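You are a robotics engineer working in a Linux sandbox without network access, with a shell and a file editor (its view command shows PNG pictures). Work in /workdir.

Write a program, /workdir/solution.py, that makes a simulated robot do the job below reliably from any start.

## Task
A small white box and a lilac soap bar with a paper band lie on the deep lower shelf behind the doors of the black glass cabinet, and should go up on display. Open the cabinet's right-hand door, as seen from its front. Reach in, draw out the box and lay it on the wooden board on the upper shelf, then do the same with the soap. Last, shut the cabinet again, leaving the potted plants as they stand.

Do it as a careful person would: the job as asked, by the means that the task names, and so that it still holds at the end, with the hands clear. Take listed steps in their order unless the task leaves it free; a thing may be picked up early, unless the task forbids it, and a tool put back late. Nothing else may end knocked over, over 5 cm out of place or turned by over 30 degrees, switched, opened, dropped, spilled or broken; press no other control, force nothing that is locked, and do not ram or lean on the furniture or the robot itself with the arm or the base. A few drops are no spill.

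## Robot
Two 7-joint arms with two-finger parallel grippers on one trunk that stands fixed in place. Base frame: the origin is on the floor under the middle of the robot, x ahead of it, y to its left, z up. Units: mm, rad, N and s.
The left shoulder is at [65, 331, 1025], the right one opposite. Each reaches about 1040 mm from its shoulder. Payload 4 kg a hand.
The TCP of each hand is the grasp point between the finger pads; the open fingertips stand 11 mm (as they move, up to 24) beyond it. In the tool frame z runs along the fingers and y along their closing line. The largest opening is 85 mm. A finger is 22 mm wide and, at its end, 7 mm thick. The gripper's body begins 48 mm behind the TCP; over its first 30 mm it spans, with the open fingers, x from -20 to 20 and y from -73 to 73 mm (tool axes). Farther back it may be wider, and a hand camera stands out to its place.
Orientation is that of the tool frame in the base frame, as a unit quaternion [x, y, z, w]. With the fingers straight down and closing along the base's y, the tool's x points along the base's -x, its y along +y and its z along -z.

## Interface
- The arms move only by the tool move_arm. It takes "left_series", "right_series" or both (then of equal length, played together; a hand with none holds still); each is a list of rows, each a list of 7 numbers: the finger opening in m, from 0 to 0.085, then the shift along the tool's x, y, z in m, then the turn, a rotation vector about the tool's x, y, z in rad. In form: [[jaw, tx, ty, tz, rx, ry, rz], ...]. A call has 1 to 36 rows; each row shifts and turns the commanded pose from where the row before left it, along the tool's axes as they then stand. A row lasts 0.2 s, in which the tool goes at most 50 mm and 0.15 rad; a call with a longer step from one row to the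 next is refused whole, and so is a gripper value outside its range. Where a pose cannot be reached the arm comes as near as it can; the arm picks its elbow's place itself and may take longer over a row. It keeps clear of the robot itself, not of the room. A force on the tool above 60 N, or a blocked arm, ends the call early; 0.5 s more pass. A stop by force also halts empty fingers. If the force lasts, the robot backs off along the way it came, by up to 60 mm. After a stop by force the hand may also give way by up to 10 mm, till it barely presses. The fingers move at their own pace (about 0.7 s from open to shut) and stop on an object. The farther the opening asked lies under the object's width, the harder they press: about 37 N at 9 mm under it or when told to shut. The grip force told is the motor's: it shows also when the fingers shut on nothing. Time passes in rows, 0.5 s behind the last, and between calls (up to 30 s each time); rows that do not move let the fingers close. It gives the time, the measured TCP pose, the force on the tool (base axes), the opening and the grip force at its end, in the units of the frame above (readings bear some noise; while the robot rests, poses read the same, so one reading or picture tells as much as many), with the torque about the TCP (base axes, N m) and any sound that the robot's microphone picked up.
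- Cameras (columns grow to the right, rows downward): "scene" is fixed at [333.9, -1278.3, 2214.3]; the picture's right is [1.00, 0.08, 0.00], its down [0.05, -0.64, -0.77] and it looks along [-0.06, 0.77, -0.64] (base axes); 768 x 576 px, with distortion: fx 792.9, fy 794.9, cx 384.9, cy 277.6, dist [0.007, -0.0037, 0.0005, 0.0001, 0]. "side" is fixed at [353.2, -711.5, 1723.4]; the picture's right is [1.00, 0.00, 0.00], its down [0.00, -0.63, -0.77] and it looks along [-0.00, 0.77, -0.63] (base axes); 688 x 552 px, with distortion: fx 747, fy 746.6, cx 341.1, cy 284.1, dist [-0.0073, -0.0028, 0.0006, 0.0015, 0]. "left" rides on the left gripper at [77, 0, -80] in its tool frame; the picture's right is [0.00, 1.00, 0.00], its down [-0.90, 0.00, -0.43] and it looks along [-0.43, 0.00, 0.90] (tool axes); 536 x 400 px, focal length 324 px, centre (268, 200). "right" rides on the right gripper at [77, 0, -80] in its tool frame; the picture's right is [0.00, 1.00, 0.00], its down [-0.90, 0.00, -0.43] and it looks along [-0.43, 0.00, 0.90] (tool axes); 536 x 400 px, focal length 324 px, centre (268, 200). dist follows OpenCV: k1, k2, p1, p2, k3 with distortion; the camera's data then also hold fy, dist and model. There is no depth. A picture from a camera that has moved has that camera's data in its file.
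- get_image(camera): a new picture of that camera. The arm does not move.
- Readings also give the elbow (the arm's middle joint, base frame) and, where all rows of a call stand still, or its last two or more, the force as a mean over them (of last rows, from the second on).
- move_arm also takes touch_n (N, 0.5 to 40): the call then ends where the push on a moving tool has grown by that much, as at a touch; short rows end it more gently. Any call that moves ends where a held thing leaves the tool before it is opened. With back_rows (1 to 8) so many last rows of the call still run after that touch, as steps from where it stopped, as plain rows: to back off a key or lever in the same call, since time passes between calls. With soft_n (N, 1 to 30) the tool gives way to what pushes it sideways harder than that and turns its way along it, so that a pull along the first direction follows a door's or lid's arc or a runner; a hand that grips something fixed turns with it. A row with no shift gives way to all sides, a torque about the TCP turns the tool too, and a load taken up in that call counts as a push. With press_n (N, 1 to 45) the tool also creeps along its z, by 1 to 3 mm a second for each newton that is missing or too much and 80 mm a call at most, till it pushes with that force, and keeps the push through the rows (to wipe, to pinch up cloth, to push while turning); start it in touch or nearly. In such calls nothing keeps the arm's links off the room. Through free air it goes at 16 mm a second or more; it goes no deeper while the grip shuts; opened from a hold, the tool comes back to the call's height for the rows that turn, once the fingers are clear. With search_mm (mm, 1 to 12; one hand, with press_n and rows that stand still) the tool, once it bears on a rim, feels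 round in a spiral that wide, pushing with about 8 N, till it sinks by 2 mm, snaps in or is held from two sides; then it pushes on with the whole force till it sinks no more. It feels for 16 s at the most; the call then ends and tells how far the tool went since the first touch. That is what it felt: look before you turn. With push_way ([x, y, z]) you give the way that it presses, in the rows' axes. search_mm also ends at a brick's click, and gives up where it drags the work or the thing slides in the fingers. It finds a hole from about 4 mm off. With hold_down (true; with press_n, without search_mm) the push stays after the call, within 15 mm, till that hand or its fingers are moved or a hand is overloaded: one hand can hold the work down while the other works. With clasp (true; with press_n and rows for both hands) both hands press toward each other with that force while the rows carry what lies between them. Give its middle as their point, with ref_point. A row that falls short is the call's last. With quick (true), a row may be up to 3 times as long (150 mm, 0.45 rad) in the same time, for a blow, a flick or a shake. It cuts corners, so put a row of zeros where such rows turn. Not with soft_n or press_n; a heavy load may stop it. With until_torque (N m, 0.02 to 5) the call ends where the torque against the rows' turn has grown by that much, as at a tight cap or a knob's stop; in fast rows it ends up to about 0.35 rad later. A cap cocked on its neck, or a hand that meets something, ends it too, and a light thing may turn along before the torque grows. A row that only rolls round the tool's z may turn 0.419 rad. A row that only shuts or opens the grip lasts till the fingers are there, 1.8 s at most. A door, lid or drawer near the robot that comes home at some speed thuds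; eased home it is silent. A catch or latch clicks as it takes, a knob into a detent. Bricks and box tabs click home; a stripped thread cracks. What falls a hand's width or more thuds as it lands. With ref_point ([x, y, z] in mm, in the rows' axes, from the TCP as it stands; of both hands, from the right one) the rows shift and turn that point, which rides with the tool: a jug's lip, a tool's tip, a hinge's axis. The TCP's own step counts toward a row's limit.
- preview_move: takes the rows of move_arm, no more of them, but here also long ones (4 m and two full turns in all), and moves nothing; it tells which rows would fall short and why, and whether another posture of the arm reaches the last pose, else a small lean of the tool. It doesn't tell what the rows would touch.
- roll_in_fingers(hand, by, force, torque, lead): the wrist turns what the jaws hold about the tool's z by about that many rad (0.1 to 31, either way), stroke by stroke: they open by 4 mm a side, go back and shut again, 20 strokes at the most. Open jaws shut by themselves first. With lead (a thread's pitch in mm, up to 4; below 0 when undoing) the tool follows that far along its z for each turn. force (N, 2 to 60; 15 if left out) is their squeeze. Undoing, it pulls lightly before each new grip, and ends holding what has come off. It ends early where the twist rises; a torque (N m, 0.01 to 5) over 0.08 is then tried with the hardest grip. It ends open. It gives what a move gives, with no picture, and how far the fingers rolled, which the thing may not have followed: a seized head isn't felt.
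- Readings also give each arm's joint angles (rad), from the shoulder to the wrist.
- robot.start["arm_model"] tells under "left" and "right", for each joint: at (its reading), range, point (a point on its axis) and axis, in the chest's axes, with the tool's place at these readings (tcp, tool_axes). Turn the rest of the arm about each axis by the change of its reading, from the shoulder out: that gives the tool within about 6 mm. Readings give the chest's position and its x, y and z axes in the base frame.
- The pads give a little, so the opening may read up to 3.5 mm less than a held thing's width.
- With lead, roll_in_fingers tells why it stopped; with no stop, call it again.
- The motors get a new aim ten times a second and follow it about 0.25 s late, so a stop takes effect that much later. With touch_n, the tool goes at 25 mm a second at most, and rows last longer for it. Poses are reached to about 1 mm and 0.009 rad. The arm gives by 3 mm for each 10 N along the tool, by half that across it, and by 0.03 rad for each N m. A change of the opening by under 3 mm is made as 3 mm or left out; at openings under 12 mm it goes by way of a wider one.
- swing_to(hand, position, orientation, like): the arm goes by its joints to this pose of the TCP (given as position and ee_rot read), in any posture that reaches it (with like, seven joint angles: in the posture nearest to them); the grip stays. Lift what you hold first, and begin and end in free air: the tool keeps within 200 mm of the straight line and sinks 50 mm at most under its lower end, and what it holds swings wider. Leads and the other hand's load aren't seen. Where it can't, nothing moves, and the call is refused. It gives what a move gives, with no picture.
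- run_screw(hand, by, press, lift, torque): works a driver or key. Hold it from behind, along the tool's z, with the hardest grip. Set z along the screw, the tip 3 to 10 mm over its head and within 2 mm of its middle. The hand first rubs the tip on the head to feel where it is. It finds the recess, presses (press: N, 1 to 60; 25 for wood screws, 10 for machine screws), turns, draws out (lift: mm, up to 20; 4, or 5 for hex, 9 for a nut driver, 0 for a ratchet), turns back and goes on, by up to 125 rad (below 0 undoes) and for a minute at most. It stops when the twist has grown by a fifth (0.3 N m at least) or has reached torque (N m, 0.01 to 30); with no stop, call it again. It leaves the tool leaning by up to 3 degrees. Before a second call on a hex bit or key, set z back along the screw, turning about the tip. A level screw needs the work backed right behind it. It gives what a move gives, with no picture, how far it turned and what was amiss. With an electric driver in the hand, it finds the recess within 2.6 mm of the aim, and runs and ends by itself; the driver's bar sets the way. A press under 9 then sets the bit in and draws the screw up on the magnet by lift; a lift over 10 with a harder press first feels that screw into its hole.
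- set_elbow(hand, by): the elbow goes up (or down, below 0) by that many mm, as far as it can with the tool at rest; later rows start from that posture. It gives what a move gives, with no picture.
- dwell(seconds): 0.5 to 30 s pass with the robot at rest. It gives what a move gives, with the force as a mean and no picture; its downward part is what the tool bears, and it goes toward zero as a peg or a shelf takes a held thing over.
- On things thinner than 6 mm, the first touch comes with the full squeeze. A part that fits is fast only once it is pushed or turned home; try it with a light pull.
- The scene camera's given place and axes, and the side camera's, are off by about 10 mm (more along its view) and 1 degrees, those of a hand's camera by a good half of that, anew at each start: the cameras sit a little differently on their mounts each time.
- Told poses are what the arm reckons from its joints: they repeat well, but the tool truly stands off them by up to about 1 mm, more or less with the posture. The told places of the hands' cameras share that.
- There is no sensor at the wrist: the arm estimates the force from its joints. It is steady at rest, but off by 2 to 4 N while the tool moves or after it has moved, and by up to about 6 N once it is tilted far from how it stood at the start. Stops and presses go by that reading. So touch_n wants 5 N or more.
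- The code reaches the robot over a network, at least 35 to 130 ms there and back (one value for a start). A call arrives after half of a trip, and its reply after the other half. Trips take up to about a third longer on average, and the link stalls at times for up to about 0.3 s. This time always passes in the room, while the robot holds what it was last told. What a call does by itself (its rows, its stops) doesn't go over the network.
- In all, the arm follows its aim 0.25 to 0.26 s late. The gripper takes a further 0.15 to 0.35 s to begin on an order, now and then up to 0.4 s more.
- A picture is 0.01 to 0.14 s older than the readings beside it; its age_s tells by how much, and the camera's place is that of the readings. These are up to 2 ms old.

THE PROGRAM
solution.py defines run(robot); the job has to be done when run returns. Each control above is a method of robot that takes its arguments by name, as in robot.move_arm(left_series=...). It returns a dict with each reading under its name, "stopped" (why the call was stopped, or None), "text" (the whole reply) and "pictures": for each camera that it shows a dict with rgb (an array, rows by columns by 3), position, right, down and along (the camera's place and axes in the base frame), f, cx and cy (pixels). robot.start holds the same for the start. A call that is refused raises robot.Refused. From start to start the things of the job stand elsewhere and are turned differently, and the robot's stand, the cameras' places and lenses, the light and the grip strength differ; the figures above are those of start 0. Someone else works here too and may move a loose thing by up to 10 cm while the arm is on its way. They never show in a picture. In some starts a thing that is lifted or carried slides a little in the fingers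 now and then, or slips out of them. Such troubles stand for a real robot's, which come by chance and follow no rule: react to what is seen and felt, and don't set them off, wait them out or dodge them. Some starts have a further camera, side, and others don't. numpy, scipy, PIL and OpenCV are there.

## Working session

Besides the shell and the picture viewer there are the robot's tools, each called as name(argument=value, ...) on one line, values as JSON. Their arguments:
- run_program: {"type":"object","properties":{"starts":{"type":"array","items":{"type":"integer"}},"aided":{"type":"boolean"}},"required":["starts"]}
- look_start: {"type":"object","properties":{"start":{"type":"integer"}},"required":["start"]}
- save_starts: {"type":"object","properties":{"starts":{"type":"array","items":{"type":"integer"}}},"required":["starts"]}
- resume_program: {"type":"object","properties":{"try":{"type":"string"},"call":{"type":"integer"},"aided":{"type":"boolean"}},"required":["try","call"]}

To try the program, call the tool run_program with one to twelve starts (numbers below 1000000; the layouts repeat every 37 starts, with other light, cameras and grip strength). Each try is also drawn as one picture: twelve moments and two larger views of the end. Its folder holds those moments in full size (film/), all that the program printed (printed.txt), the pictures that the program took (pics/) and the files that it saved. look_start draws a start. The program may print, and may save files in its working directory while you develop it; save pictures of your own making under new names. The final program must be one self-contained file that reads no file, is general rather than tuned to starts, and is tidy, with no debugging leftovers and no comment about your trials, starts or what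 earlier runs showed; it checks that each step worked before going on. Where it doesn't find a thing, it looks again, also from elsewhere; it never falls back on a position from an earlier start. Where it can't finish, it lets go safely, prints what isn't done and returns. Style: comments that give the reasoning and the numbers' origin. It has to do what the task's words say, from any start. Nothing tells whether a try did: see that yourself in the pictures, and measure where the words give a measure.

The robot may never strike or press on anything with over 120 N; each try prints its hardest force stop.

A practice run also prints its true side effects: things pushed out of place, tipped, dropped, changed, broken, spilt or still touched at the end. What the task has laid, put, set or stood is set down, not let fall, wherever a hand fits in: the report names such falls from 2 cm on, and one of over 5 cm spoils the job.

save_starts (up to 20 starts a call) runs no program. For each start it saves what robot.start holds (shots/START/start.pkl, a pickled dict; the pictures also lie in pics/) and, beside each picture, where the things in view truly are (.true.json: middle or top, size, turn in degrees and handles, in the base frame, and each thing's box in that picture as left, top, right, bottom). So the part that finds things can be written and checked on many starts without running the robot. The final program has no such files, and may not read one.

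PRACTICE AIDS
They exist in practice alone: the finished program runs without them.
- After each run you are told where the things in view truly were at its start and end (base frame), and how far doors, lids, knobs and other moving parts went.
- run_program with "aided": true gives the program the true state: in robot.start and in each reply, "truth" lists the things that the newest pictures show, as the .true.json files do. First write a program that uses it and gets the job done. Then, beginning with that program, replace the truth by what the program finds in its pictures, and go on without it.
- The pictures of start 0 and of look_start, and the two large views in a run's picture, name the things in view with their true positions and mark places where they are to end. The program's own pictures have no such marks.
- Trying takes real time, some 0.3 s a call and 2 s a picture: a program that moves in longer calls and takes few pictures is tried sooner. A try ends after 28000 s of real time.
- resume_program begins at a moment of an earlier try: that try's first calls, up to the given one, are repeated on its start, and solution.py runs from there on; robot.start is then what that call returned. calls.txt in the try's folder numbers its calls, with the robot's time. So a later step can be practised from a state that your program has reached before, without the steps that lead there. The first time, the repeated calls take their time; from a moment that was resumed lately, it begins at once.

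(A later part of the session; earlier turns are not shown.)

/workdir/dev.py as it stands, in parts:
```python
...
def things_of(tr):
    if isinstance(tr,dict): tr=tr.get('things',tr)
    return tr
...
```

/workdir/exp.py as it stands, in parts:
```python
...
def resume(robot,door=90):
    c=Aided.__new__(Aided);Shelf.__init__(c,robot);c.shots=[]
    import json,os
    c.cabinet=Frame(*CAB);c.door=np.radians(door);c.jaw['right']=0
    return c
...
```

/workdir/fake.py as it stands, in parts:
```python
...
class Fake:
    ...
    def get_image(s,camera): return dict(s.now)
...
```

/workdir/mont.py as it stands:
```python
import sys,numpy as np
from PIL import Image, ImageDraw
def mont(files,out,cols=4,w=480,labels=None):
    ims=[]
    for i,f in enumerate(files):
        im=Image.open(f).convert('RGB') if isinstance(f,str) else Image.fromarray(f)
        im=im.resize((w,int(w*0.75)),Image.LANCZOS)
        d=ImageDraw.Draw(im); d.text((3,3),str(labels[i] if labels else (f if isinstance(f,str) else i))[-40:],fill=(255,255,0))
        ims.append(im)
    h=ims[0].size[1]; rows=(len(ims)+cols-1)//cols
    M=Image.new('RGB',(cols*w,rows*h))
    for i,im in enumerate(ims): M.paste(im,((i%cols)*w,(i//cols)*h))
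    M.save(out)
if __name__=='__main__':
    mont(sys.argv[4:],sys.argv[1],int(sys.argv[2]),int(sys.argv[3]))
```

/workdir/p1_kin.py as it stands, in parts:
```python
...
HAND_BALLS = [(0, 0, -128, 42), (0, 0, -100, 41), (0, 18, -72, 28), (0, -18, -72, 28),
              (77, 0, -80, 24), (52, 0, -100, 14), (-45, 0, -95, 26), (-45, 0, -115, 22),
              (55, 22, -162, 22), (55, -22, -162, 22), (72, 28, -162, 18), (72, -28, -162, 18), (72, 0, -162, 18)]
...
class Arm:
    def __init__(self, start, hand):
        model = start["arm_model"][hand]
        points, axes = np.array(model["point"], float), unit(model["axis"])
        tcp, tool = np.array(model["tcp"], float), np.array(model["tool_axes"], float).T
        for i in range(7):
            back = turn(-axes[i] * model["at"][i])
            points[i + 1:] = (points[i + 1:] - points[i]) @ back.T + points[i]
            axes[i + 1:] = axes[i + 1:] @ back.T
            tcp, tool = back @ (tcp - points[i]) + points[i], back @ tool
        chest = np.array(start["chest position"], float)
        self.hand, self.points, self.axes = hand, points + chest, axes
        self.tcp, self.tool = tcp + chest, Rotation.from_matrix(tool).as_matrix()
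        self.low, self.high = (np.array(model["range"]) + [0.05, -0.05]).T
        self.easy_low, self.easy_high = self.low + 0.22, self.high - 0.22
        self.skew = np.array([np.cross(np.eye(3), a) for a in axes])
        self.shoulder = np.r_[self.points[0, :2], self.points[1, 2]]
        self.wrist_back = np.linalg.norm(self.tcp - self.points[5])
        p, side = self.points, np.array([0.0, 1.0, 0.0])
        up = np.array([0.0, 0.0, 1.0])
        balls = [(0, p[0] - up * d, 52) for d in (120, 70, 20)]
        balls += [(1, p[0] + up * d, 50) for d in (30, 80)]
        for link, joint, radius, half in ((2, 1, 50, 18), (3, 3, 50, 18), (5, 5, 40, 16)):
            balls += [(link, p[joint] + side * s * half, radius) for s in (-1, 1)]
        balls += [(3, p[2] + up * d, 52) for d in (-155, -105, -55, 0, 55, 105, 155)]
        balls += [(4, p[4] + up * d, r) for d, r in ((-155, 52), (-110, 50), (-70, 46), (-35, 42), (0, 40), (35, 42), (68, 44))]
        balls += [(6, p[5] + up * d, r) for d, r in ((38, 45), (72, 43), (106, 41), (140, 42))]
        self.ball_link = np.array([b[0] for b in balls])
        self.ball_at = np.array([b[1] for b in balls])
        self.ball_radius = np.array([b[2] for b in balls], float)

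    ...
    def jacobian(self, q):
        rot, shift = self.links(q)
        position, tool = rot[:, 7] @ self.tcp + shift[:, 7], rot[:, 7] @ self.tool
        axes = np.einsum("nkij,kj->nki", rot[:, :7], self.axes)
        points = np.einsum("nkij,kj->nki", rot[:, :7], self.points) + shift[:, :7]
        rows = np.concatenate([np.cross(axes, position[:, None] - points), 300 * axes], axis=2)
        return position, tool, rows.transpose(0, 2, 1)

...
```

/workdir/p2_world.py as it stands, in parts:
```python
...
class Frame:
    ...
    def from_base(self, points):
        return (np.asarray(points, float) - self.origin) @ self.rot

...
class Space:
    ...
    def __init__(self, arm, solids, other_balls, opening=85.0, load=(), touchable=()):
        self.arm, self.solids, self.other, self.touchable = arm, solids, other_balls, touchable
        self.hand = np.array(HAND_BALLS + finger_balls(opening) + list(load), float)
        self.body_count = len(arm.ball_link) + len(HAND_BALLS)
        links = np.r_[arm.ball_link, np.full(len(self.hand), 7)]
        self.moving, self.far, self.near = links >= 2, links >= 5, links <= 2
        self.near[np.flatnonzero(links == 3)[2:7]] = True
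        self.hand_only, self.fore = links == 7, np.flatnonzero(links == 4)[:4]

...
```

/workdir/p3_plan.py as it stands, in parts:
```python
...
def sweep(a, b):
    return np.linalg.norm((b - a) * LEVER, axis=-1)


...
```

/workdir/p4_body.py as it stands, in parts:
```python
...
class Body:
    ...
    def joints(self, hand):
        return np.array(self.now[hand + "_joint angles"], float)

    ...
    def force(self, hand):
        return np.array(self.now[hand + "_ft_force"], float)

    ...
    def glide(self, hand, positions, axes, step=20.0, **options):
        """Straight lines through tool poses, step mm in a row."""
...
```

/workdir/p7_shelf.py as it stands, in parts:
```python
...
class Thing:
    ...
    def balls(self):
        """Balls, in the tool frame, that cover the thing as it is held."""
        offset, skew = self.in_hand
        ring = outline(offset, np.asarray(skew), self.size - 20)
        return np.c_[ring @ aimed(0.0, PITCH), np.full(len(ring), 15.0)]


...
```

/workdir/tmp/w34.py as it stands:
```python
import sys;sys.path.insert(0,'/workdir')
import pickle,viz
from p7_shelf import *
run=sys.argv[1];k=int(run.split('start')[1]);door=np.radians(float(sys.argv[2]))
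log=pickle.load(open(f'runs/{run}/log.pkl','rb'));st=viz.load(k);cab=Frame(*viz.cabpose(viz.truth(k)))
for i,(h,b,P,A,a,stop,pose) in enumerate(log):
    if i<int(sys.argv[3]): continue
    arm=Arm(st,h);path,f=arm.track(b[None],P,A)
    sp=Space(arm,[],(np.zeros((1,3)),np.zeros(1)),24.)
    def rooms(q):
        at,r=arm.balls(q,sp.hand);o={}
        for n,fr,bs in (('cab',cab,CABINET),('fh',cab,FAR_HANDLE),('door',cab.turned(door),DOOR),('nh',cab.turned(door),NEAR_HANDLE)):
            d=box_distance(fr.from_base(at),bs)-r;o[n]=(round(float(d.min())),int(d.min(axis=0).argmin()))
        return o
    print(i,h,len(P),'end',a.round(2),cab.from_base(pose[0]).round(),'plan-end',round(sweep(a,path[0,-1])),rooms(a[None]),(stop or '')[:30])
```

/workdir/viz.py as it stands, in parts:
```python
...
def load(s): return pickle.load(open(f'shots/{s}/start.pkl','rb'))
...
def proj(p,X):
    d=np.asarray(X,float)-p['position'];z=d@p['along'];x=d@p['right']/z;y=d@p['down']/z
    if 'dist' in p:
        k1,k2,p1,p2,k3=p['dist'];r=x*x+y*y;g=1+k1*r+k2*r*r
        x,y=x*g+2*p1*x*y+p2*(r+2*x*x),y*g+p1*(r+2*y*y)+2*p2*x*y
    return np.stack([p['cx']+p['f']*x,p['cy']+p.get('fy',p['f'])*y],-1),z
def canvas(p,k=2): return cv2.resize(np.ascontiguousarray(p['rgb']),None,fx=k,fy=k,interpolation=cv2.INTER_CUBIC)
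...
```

```bash
cd /workdir && export OMP_NUM_THREADS=1 && cat >> tmp/w34.py <<'E'
    if len(sys.argv)>4 and i in map(int,sys.argv[4:]):
        for j in range(0,len(P),1 if len(P)<8 else 2): print('     ',j,path[0,j].round(2),cab.from_base(P[j]).round(),rooms(path[0,j][None]),np.linalg.svd(arm.jacobian(path[0,j])[2][0])[1][5].round(),round(sweep(a,path[0,j])))
E
python3 tmp/w34.py 021_start34 85 26 27 33 35 | cut -c1-200; grep -n "" runs/021_start34/calls.txt | tail -12 | cut -c1-150
```

```text
26 right 5 end [ 0.26  0.26 -0.15  2.31 -0.65 -0.02  0.13] [-55. 266. 908.] plan-end 11 {'cab': (53, 33), 'fh': (55, 48), 'door': (18, 16), 'nh': (65, 12)} 
27 right 5 end [ 0.32  0.29 -0.1   2.31 -0.66 -0.08  0.13] [-39. 261. 905.] plan-end 206 {'cab': (44, 33), 'fh': (51, 48), 'door': (19, 16), 'nh': (64, 12)} stopped in row 3 (right hand):
      0 [ 0.32  0.31 -0.1   2.3  -0.65 -0.11  0.13] [-33. 260. 903.] {'cab': (41, 33), 'fh': (50, 48), 'door': (18, 16), 'nh': (63, 12)} 30.0 16
      1 [ 0.35  0.35 -0.07  2.29 -0.66 -0.18  0.13] [-12. 253. 898.] {'cab': (30, 33), 'fh': (51, 48), 'door': (20, 16), 'nh': (61, 12)} 35.0 62
      2 [ 0.39  0.41 -0.04  2.27 -0.67 -0.27  0.14] [ 12. 246. 892.] {'cab': (19, 33), 'fh': (57, 48), 'door': (24, 15), 'nh': (58, 12)} 42.0 116
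      3 [ 0.41  0.45 -0.02  2.25 -0.68 -0.35  0.15] [ 32. 240. 889.] {'cab': (13, 33), 'fh': (64, 48), 'door': (27, 14), 'nh': (57, 13)} 48.0 163
      4 [ 0.43  0.5  -0.01  2.24 -0.68 -0.43  0.15] [ 50. 236. 886.] {'cab': (11, 33), 'fh': (69, 48), 'door': (28, 14), 'nh': (55, 13)} 54.0 206
28 right 2 end [ 0.3   0.26 -0.11  2.31 -0.64 -0.01  0.12] [-54. 266. 908.] plan-end 28 {'cab': (53, 33), 'fh': (55, 48), 'door': (21, 16), 'nh': (66, 12)} 
29 right 5 end [ 0.39  0.19 -0.19  2.3  -0.58  0.07  0.18] [-103.  340.  934.] plan-end 5 {'cab': (45, 33), 'fh': (19, 33), 'door': (36, 16), 'nh': (72, 12)} 
30 right 5 end [ 0.43  0.21 -0.26  2.29 -0.48  0.1   0.28] [-136.  376.  927.] plan-end 6 {'cab': (75, 33), 'fh': (46, 33), 'door': (36, 16), 'nh': (71, 12)} 
31 right 5 end [ 0.42  0.26 -0.14  2.28 -0.52 -0.05  0.22] [-62. 336. 929.] plan-end 22 {'cab': (16, 33), 'fh': (-1, 33), 'door': (30, 16), 'nh': (68, 12)} 
32 right 5 end [ 0.49  0.3   0.04  2.26 -0.61 -0.17  0.19] [  3. 279. 936.] plan-end 12 {'cab': (9, 33), 'fh': (18, 48), 'door': (34, 16), 'nh': (66, 12)} 
33 right 24 end [ 0.55  0.67 -0.08  2.12 -0.79 -1.    0.37] [132. 280. 959.] plan-end 197 {'cab': (-17, 34), 'fh': (4, 40), 'door': (39, 13), 'nh': (57, 12)} stopped in row 23 (right hand)
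      0 [ 0.47  0.3   0.03  2.26 -0.61 -0.19  0.18] [  6. 275. 936.] {'cab': (8, 33), 'fh': (20, 48), 'door': (33, 16), 'nh': (66, 12)} 33.0 394
      2 [ 0.5   0.31  0.04  2.25 -0.61 -0.22  0.2 ] [ 17. 278. 943.] {'cab': (2, 33), 'fh': (17, 48), 'door': (35, 16), 'nh': (66, 12)} 35.0 381
      4 [ 0.56  0.33  0.08  2.22 -0.61 -0.32  0.26] [ 44. 288. 965.] {'cab': (1, 48), 'fh': (6, 48), 'door': (41, 15), 'nh': (67, 12)} 42.0 349
      6 [ 0.61  0.34  0.11  2.2  -0.61 -0.4   0.31] [ 63. 297. 985.] {'cab': (-10, 48), 'fh': (-3, 48), 'door': (45, 15), 'nh': (68, 12)} 47.0 327
      8 [ 0.6   0.37  0.11  2.21 -0.6  -0.43  0.3 ] [ 67. 291. 976.] {'cab': (-5, 48), 'fh': (3, 48), 'door': (44, 14), 'nh': (66, 12)} 51.0 308
      10 [ 0.64  0.45  0.13  2.18 -0.65 -0.55  0.3 ] [ 89. 289. 967.] {'cab': (-2, 48), 'fh': (13, 48), 'door': (48, 13), 'nh': (66, 12)} 60.0 248
      12 [ 0.74  0.62  0.18  2.12 -0.74 -0.81  0.31] [124. 296. 963.] {'cab': (-14, 40), 'fh': (-8, 40), 'door': (55, 12), 'nh': (69, 12)} 79.0 183
      14 [ 0.83  0.76  0.21  2.08 -0.8  -1.03  0.31] [141. 310. 971.] {'cab': (-24, 29), 'fh': (-25, 38), 'door': (61, 12), 'nh': (74, 5)} 94.0 225
      16 [ 0.82  0.79  0.2   2.08 -0.8  -1.04  0.27] [139. 305. 951.] {'cab': (-29, 33), 'fh': (-26, 38), 'door': (60, 12), 'nh': (74, 11)} 95.0 225
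      18 [ 0.79  0.82  0.18  2.09 -0.8  -1.02  0.23] [135. 294. 922.] {'cab': (-23, 40), 'fh': (-17, 38), 'door': (59, 12), 'nh': (73, 11)} 94.0 219
      20 [ 0.76  0.82  0.17  2.11 -0.85 -1.01  0.19] [128. 267. 906.] {'cab': (-4, 40), 'fh': (2, 40), 'door': (57, 12), 'nh': (72, 11)} 91.0 208
      22 [ 0.73  0.83  0.16  2.13 -0.9  -0.98  0.14] [117. 234. 888.] {'cab': (18, 33), 'fh': (30, 40), 'door': (54, 12), 'nh': (70, 12)} 88.0 200
34 right 4 end [ 0.43  0.42 -0.14  2.22 -0.71 -0.6   0.43] [ 72. 289. 969.] plan-end 35 {'cab': (-5, 48), 'fh': (4, 48), 'door': (29, 15), 'nh': (59, 12)} 
35 right 24 end [-0.    0.88 -0.96  2.02 -1.16 -1.55  0.7 ] [107. 195. 949.] plan-end 581 {'cab': (-19, 33), 'fh': (33, 27), 'door': (-21, 13), 'nh': (-5, 13)} stopped in row 24 (right hand)
      0 [ 0.45  0.43 -0.15  2.21 -0.72 -0.6   0.43] [ 69. 302. 966.] {'cab': (-17, 48), 'fh': (-8, 48), 'door': (31, 14), 'nh': (59, 12)} 62.0 660
      2 [ 0.46  0.44 -0.15  2.2  -0.73 -0.6   0.43] [ 66. 313. 964.] {'cab': (-27, 48), 'fh': (-17, 48), 'door': (32, 14), 'nh': (59, 12)} 62.0 659
      4 [ 0.51  0.46 -0.14  2.17 -0.82 -0.69  0.42] [ 83. 313. 981.] {'cab': (-16, 32), 'fh': (-3, 30), 'door': (36, 14), 'nh': (60, 12)} 67.0 650
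      6 [ 0.57  0.49 -0.12  2.12 -0.93 -0.81  0.4 ] [ 102.  312. 1007.] {'cab': (-20, 32), 'fh': (-10, 29), 'door': (43, 14), 'nh': (62, 12)} 75.0 640
      8 [ 0.58  0.51 -0.11  2.12 -0.97 -0.85  0.38] [103. 295. 997.] {'cab': (-15, 48), 'fh': (1, 29), 'door': (43, 13), 'nh': (62, 12)} 78.0 632
      10 [ 0.61  0.54 -0.09  2.1  -1.04 -0.94  0.36] [ 109.  281. 1003.] {'cab': (-22, 48), 'fh': (1, 28), 'door': (45, 13), 'nh': (62, 12)} 84.0 627
      12 [ 0.61  0.56 -0.07  2.1  -1.07 -0.98  0.36] [ 114.  257. 1002.] {'cab': (-25, 32), 'fh': (13, 28), 'door': (44, 13), 'nh': (62, 12)} 86.0 623
      14 [ 0.61  0.57 -0.05  2.09 -1.1  -1.02  0.36] [ 118.  240. 1004.] {'cab': (-25, 32), 'fh': (20, 28), 'door': (45, 13), 'nh': (62, 12)} 90.0 621
      16 [ 0.6   0.59 -0.04  2.09 -1.11 -1.03  0.36] [119. 221. 998.] {'cab': (-20, 30), 'fh': (30, 27), 'door': (44, 13), 'nh': (61, 12)} 91.0 617
      18 [ 0.59  0.62 -0.03  2.1  -1.12 -1.04  0.35] [118. 205. 981.] {'cab': (-12, 30), 'fh': (38, 27), 'door': (43, 13), 'nh': (60, 12)} 91.0 609
      20 [ 0.59  0.68 -0.03  2.1  -1.15 -1.04  0.32] [112. 196. 948.] {'cab': (-25, 33), 'fh': (39, 27), 'door': (44, 13), 'nh': (59, 12)} 91.0 596
      22 [ 0.59  0.75 -0.04  2.09 -1.19 -1.05  0.28] [103. 185. 912.] {'cab': (-7, 33), 'fh': (43, 27), 'door': (44, 12), 'nh': (59, 12)} 92.0 585
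31:31 82.9 s move_arm
32:32 84.4 s move_arm
33:33 86.0 s move_arm
34:34 87.0 s move_arm
35:35 87.9 s move_arm
36:36 90.3 s move_arm
37:37 91.8 s move_arm
38:38 93.4 s move_arm
39:39 95.0 s move_arm
40:40 100.6 s move_arm
41:41 102.1 s move_arm
42:42 111.5 s move_arm
```

```bash
cd /workdir && ls runs/021_start34/film/ runs/021_start34 && cat runs/021_start34/film/*.json 2>/dev/null | head -c 600; sed -n 1,40p runs/021_start34/calls.txt | tr '\n' ';' | cut -c1-1200
```

```text
runs/021_start34:
calls.txt
film
film.png
log.pkl
pics
printed.txt
shots.pkl
solution.py

runs/021_start34/film/:
00_0s.png
01_6s.png
02_22s.png
03_30s.png
04_35s.png
05_51s.png
06_56s.png
07_80s.png
08_86s.png
09_92s.png
10_111s.png
11_112s.png
1 2.7 s move_arm;2 6.4 s move_arm;3 8.0 s move_arm;4 9.6 s move_arm;5 11.1 s move_arm;6 16.6 s move_arm;7 22.4 s move_arm;8 24.2 s move_arm;9 24.2 s get_image;10 25.4 s move_arm;11 25.5 s get_image;12 26.6 s move_arm;13 27.4 s move_arm;14 29.8 s move_arm;15 31.1 s move_arm;16 32.7 s move_arm;17 35.4 s move_arm;18 37.4 s move_arm;19 39.3 s move_arm;20 41.2 s move_arm;21 43.1 s move_arm;22 44.5 s move_arm;23 50.9 s move_arm;24 56.1 s move_arm;25 56.2 s get_image;26 74.6 s move_arm;27 76.3 s move_arm;28 77.8 s move_arm;29 79.7 s move_arm;30 81.2 s move_arm;31 82.9 s move_arm;32 84.4 s move_arm;33 86.0 s move_arm;34 87.0 s move_arm;35 87.9 s move_arm;36 90.3 s move_arm;37 91.8 s move_arm;38 93.4 s move_arm;39 95.0 s move_arm;40 100.6 s move_arm;
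```

```bash
cd /workdir && cp solution.py tmp/sol_aided.py && cat > solution.py <<'E'
import sys,pickle;sys.path.insert(0,'/workdir')
import exp
from exp import *
def run(robot):
    exp.CAB=(523,-416,0);c=resume(robot,85);c.jaw['right']=24
    log=pickle.load(open('/workdir/runs/021_start34/log.pkl','rb'))
    h,b,P,A,a,stop,pose=log[27]
    print(c.joints(h),b)
    for p,ax in zip(P,A):
        r=c.glide(h,[p],[ax],8)
        g=robot.get_image(camera='scene');d=[t for t in g['truth'] if 'near door' in t['name']] if isinstance(g['truth'],list) else [t for t in things_of(g['truth']) if 'near door' in t['name']]
        print(c.joints(h).round(3),c.cabinet.from_base(c.pose(h)[0]).round(),c.force(h),r,d[0]['now'] if d else None)
        if r: print(c.now['text']);break
    for cam in ('scene','side','left'):
        try: pickle.dump((robot.get_image(camera=cam)['pictures'][cam],c.joints(h)),open(cam+'.pkl','wb'))
        except Exception as e: print(e)
E
```

```text
(no output)
```

resume_program(try="021_start34", call=32, aided=true)

```text
start 34: the program ran to its end; ended at 92 s after 7 calls; force stops 0; side effects: none; picture: runs/022_start34/film.png
truly, at the start (base frame, mm): glass plant cabinet near door middle [529.0, -248.0, 1047.0], turned to 0.0 degrees (shut 0.0, open 105.0); tape refill box middle [823.0, -201.0, 756.0], turned -110.0 degrees; serving board middle [768.0, -259.0, 1056.0], turned 154.0 degrees; lavender soap middle [793.0, -328.0, 756.0], turned -15.0 degrees; glass plant cabinet far door middle [529.0, 88.0, 1047.0], turned to 0.0 degrees (shut 0.0, open 105.0); tiny pilea middle [613.0, 56.0, 1100.0], turned -45.0 degrees; tiny fern middle [640.0, 176.0, 1107.0], turned 160.0 degrees; tiny fern middle [708.0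, -70.0, 1105.0], turned -43.0 degrees
truly, at the end (base frame, mm): glass plant cabinet near door middle [356.0, -394.0, 1047.0], turned to 84.5 degrees (shut 0.0, open 105.0); tape refill box middle [823.0, -201.0, 756.0], turned -110.0 degrees; serving board middle [768.0, -259.0, 1056.0], turned 154.0 degrees; lavender soap middle [793.0, -328.0, 756.0], turned -15.0 degrees; tiny pothos middle [632.0, -71.0, 795.0], turned 51.0 degrees; glass plant cabinet far door middle [529.0, 88.0, 1047.0], turned to 0.0 degrees (shut 0.0, open 105.0); tiny fern middle [708.0, -70.0, 1105.0], turned -43.0 degrees; tiny pilea middle [613.0, 56.0, 1100.0], turned -45.0 degrees; tiny fern middle [725.0, 54.0, 799.0], turned -49.0 degrees; tiny succulent middle [654.0, 177.0, 778.0], turned 7.0 degrees; tiny fern middle [640.0, 176.0, 1107.0], turned 160.0 degrees
truly, parts that move: glass plant cabinet near door turns from 0 (shut) to 105 (open) degrees: 0 at the start, 0 to 85 on the way, 84.5 at the end; glass plant cabinet far door turns from 0 (shut) to 105 (open) degrees: 0 at the start, 0 to 0 on the way, 0 at the end
[ 0.14  -0.028 -0.276  2.423 -0.784  0.452  0.271] [ 0.265  0.265 -0.15   2.314 -0.646 -0.024  0.129]
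[ 0.33   0.29  -0.087  2.304 -0.693 -0.098  0.164] [-33. 258. 911.] [-2.3 -0.7 -1.9] None 83.9
STOPPED stopped in row 2 (right hand): the arm was blocked (upper arm on something outside); the commanded pose is now the measured one [ 1.6 -1.7 -2.4]
[ 0.353  0.271 -0.087  2.321 -0.705 -0.122  0.157] [-36. 262. 915.] [ 1.6 -1.7 -2.4] stopped in row 2 (right hand): the arm was blocked (upper arm on something outside); the commanded pose is now the measured one 84.5
t: 91.6
left_position: [258.1, -28.2, 1063.1]
left_ee_rot: [0.067, 0.983, -0.025, -0.168]
left_ft_force: [1.5, 0.8, -1.4]
left_ft_torque: [-0.16, 0.33, -0.13]
left_width: 85.3
left_grasp_force: 0.1
left_joint angles: [0.806, 0.375, -0.075, 1.395, -0.251, 1.571, 2.424]
left_elbow: [170.0, 223.1, 1415.9]
right_position: [486.7, -154.1, 915.2]
right_ee_rot: [0.946, -0.068, 0.291, -0.125]
right_ft_force: [1.6, -1.7, -2.4]
right_ft_torque: [0.23, -0.03, 0.17]
right_width: 23.8
right_grasp_force: 0.0
right_joint angles: [0.353, 0.271, -0.087, 2.321, -0.705, -0.122, 0.157]
right_elbow: [167.0, -296.1, 1429.9]
right joints allow a turn about the tool's z of: [4.014, -4.887]
the right upper arm leant on something, up to 71 N
chest position: [0.2, -0.1, 1024.9]
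chest axes: [[1.0, 0.0, 0.0], [0.0, 1.0, 0.0], [0.0, 0.0, 1.0]]
hardest press of base, trunk or arm so far: 70 N
stops so far: 1
stopped in row 2 (right hand): the arm was blocked (upper arm on something outside); the commanded pose is now the measured one
```

```bash
cd /workdir && export OMP_NUM_THREADS=1 && ls runs/022_start34 && cat > tmp/ov.py <<'E'
import sys;sys.path.insert(0,'/workdir')
import pickle,viz,cv2
from p7_shelf import *
from PIL import Image
st=viz.load(34);arm=Arm(st,'right');ims=[]
for cam in ('scene','side','left'):
    try: p,q=pickle.load(open(f'runs/022_start34/{cam}.pkl','rb'))
    except Exception: continue
    im=viz.canvas(p);at,r=arm.balls(q,np.array(HAND_BALLS,float));uv,z=viz.proj(p,at[0])
    for a,b,c in zip(uv,z,r):
        if b>60: cv2.circle(im,tuple(np.round(a*2).astype(int)),int(2*p['f']*c/b),(255,0,0),1,cv2.LINE_AA)
    Image.fromarray(im).save(f'tmp/ov_{cam}.png');print(cam,im.shape)
print(arm.points.round(1),arm.axes.round(2))
E
python3 tmp/ov.py
```

```text
calls.txt
film
film.png
left.pkl
pics
printed.txt
scene.pkl
side.pkl
solution.py
scene (1152, 1536, 3)
side (1104, 1376, 3)
left (800, 1072, 3)
[[  60.1 -329.9  896.4]
 [  60.1 -335.3 1024.8]
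 [  60.1 -341.7 1235.2]
 [  60.1 -335.3 1445.5]
 [  60.1 -328.9 1654. ]
 [  60.1 -328.7 1759.8]
 [  60.  -328.6 1927.2]] [[ 0.  0.  1.]
 [ 0.  1.  0.]
 [ 0.  0. -1.]
 [ 0.  1.  0.]
 [ 0. -0. -1.]
 [ 0.  1.  0.]
 [-0.  0. -1.]]
```

View /workdir/tmp/ov_scene.png

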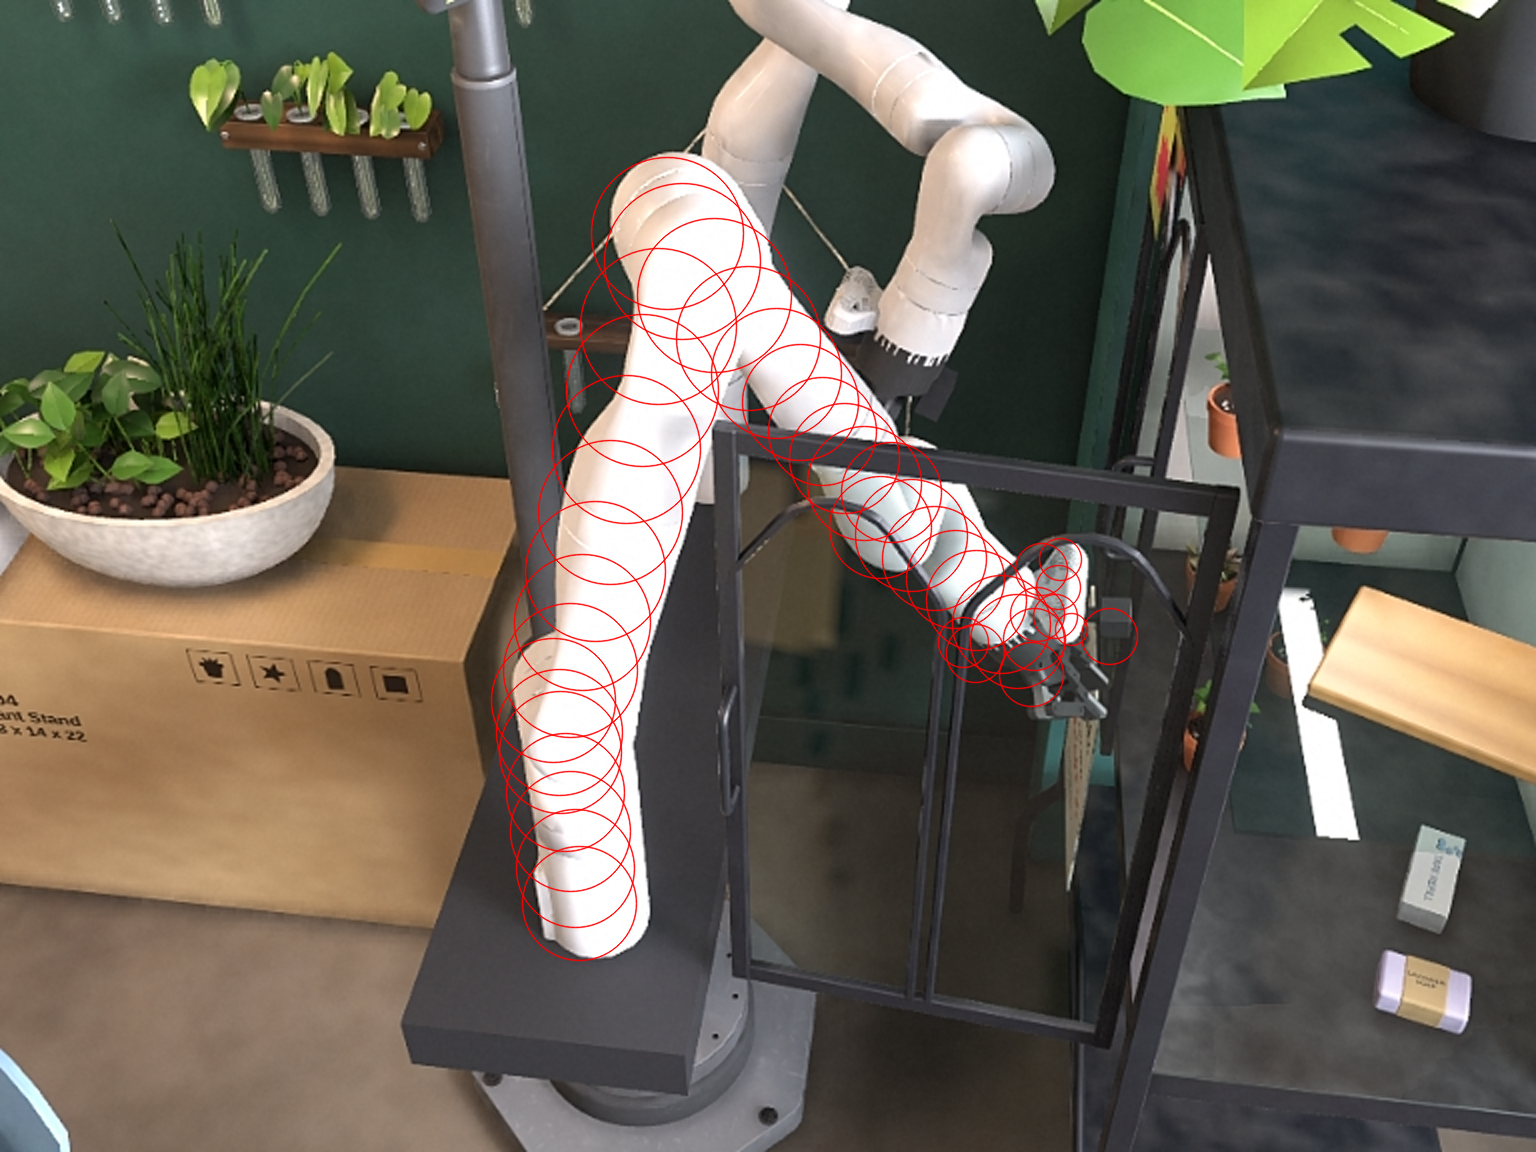

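```bash
cd /workdir && export OMP_NUM_THREADS=1 && python3 - <<'E'
s=open('p1_kin.py').read()
old=s[s.index("        p, side = self.points"):s.index("        self.ball_link =")]
new='''        p, up = self.points, np.array([0.0, 0.0, 1.0])
        side = np.array([0.0, np.sign(p[2, 1] - p[1, 1]), 0.0])
        balls = [(0, p[0] - up * d, 52) for d in (120, 70, 20)]
        balls += [(1, p[0] + up * d, 50) for d in (30, 80)]
        for link, joint, radius, half in ((2, 1, 50, 24), (3, 3, 50, 26), (5, 5, 40, 16)):
            balls += [(link, p[joint] + side * s * half, radius) for s in (-1, 1)]
        balls += [(2 + (d >= 0), p[2] + up * d + side * abs(d) / 7, 52) for d in (-155, -105, -55, 0, 55, 105, 155)]
        balls += [(4, p[4] + up * d - side * s, r) for d, s, r in
                  ((-155, 18, 51), (-110, 11, 49), (-70, 5, 46), (-35, 0, 42), (0, 0, 40), (35, 0, 42), (68, 0, 44))]
        balls += [(6, p[5] + up * d, r) for d, r in ((38, 45), (72, 43), (106, 41), (140, 42))]
'''
s=s.replace(old,new);open('p1_kin.py','w').write(s)
s=open('p2_world.py').read()
s=s.replace("self.near[np.flatnonzero(links == 3)[2:7]] = True","self.near[np.flatnonzero(links == 3)[2:4]] = True")
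open('p2_world.py','w').write(s)
E
cat > tmp/ov2.py <<'E'
import sys;sys.path.insert(0,'/workdir')
import pickle,viz,cv2
from p7_shelf import *
from PIL import Image
for n,(k,cam) in enumerate([(0,'side'),(9,'scene'),(20,'side'),(1,'scene')]):
    st=viz.load(k);p=st['pictures'].get(cam) or st['pictures']['scene'];im=viz.canvas(p,1.5)
    for h in ('left','right'):
        arm=Arm(st,h);at,r=arm.balls(np.array(st[h+'_joint angles']),np.array(HAND_BALLS,float));uv,z=viz.proj(p,at[0])
        m=np.zeros(im.shape[:2],np.uint8)
        for a,b,c in zip(uv,z,r):
            if b>60: cv2.circle(m,tuple(np.round(a*1.5).astype(int)),int(1.5*p['f']*c/b),255,-1)
        cv2.drawContours(im,cv2.findContours(m,cv2.RETR_LIST,cv2.CHAIN_APPROX_NONE)[0],-1,(255,0,0) if h=='left' else (0,0,255),1)
        print(h,arm.points[:,1].round(1))
    Image.fromarray(im).save(f'tmp/ov{n}.png')
E
python3 tmp/ov2.py; python3 mont.py tmp/m.png 2 900 tmp/ov[0-3].png
```

```text
left [330.  335.3 341.7 335.3 328.9 328.7 328.5]
right [-330.  -335.4 -341.8 -335.3 -329.  -328.9 -328.6]
left [330.1 335.4 341.9 335.5 329.1 329.  328.7]
right [-329.9 -335.3 -341.7 -335.3 -328.9 -328.7 -328.5]
left [329.9 335.3 341.7 335.3 328.9 328.8 328.6]
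right [-330.1 -335.5 -341.9 -335.5 -329.1 -328.9 -328.8]
left [329.9 335.3 341.7 335.3 328.9 328.7 328.6]
right [-330.1 -335.5 -341.8 -335.5 -329.1 -328.9 -328.7]
```

View /workdir/tmp/m.png

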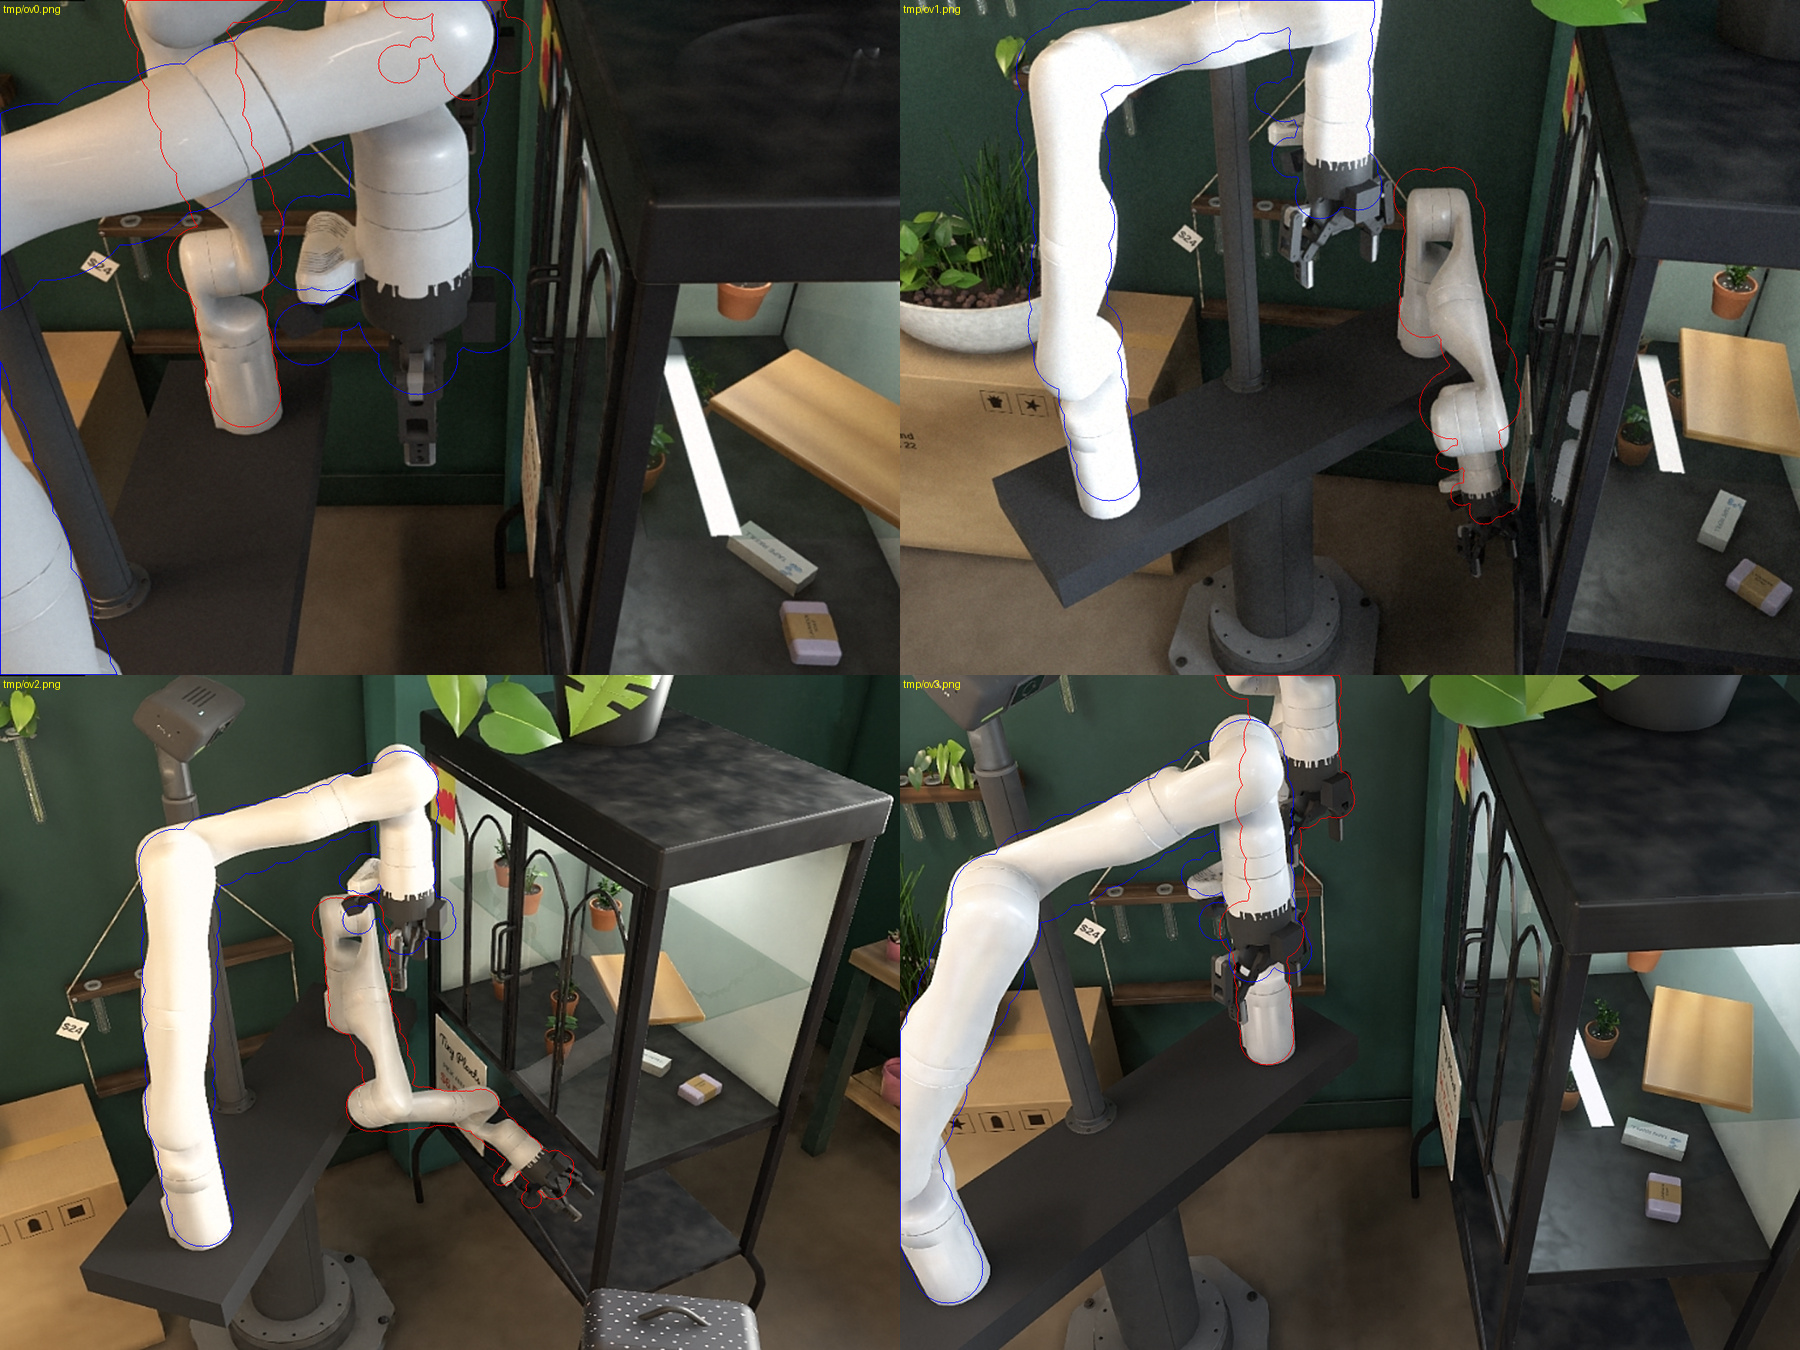

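```bash
cd /workdir && export OMP_NUM_THREADS=1 && cp tmp/sol_aided.py solution.py
cat > data.py <<'E'
import pickle,glob,re,numpy as np,cv2
from PIL import Image
def runs(pat='02[01]_*'): return sorted(f.split('/')[1] for f in glob.glob(f'runs/{pat}/shots.pkl'))
def shots(run): return pickle.load(open(f'runs/{run}/shots.pkl','rb'))
def sheet(ims,path,cols=4,scale=1.0,labels=None):
    ims=[cv2.resize(np.ascontiguousarray(i),None,fx=scale,fy=scale,interpolation=cv2.INTER_AREA if scale<1 else cv2.INTER_CUBIC) for i in ims]
    h=max(i.shape[0] for i in ims);w=max(i.shape[1] for i in ims);out=np.zeros((h*((len(ims)+cols-1)//cols),w*cols,3),np.uint8)
    for n,i in enumerate(ims):
        y,x=n//cols*h,n%cols*w;out[y:y+i.shape[0],x:x+i.shape[1]]=i
        if labels: cv2.putText(out,str(labels[n]),(x+3,y+14),cv2.FONT_HERSHEY_SIMPLEX,.45,(255,255,0),1,cv2.LINE_AA)
    Image.fromarray(out).save(path)
E
python3 - <<'E'
import data
S=data.shots('021_start0');print(len(S),[s['tag'][0] for s in S],S[5]['pic'].keys())
data.sheet([s['pic']['rgb'] for s in S][:20],'tmp/m.png',4,.85,[f"{i} {s['tag']}" for i,s in enumerate(S)])
E
```

```text
23 ['s', 's', 'h', 'h', 'l', 'l', 'l', 'l', 'l', 'l', 'l', 'l', 'l', 'l', 'l', 'l', 'l', 'l', 'l', 'l', 'l', 'l', 'l'] dict_keys(['position', 'right', 'down', 'along', 'f', 'cx', 'cy', 'age_s', 'rgb'])
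```

View /workdir/tmp/m.png

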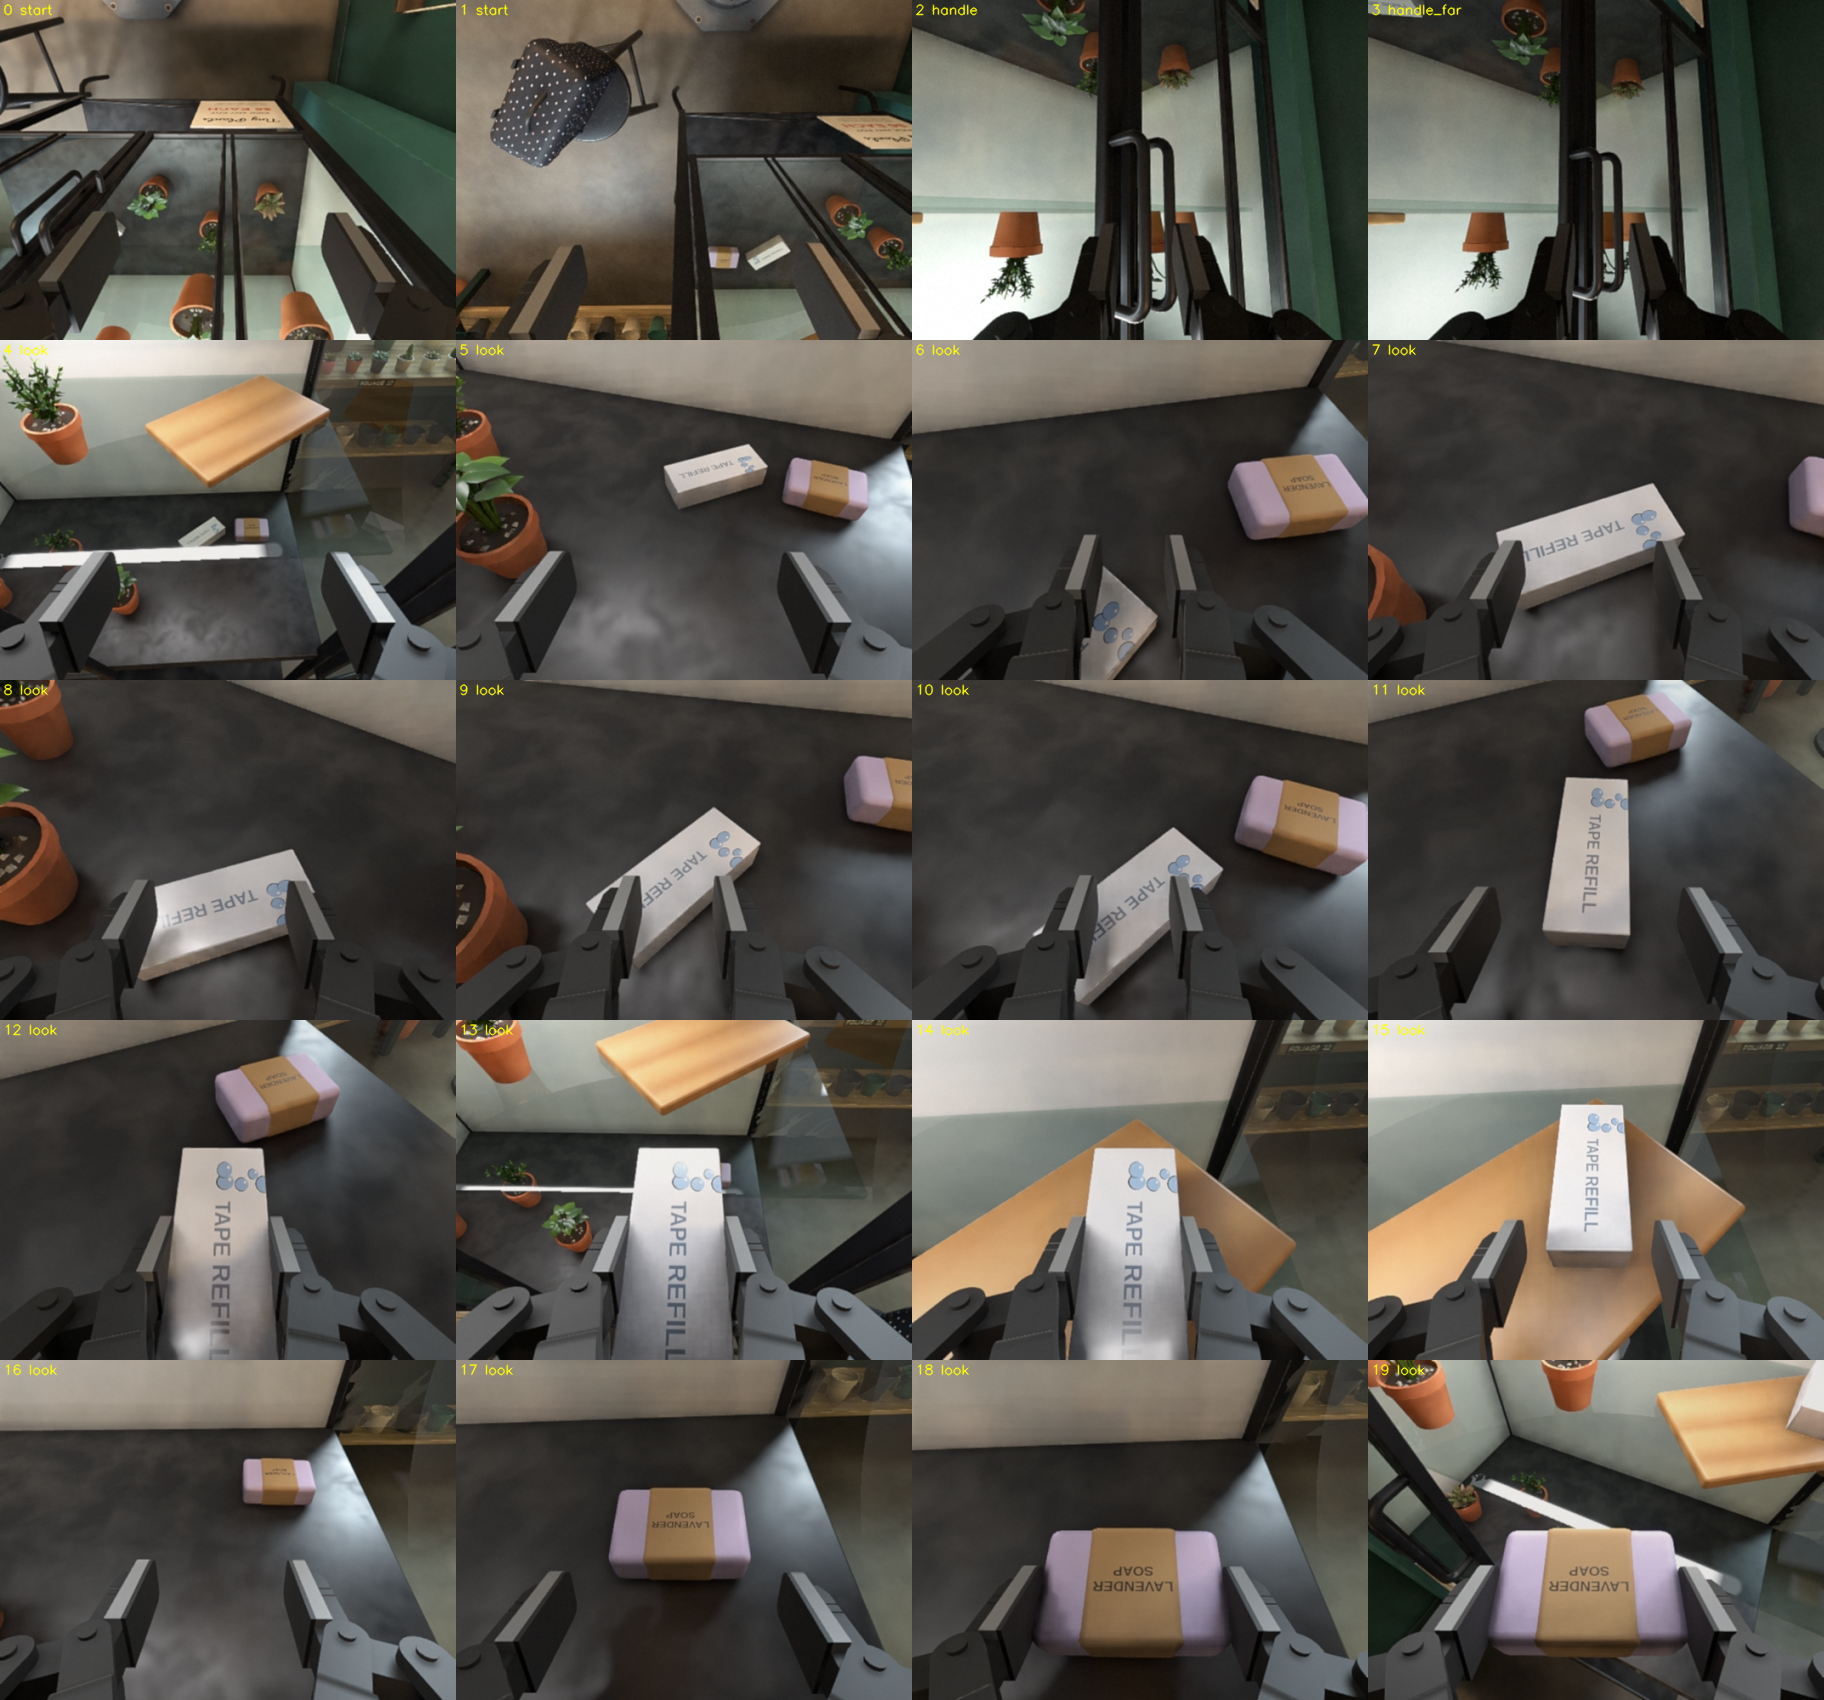

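```bash
cd /workdir && export OMP_NUM_THREADS=1 && python3 - <<'E'
import data,viz,numpy as np
ims=[];L=[]
for k in (0,1,2,9,13,20):
    st=viz.load(k)
    for h in ('left','right'):
        ims.append(st['pictures'][h]['rgb'][230:]);L.append(f'{k} {h}')
data.sheet(ims,'tmp/m.png',2,1.7,L)
E
```

```text
(no output)
```

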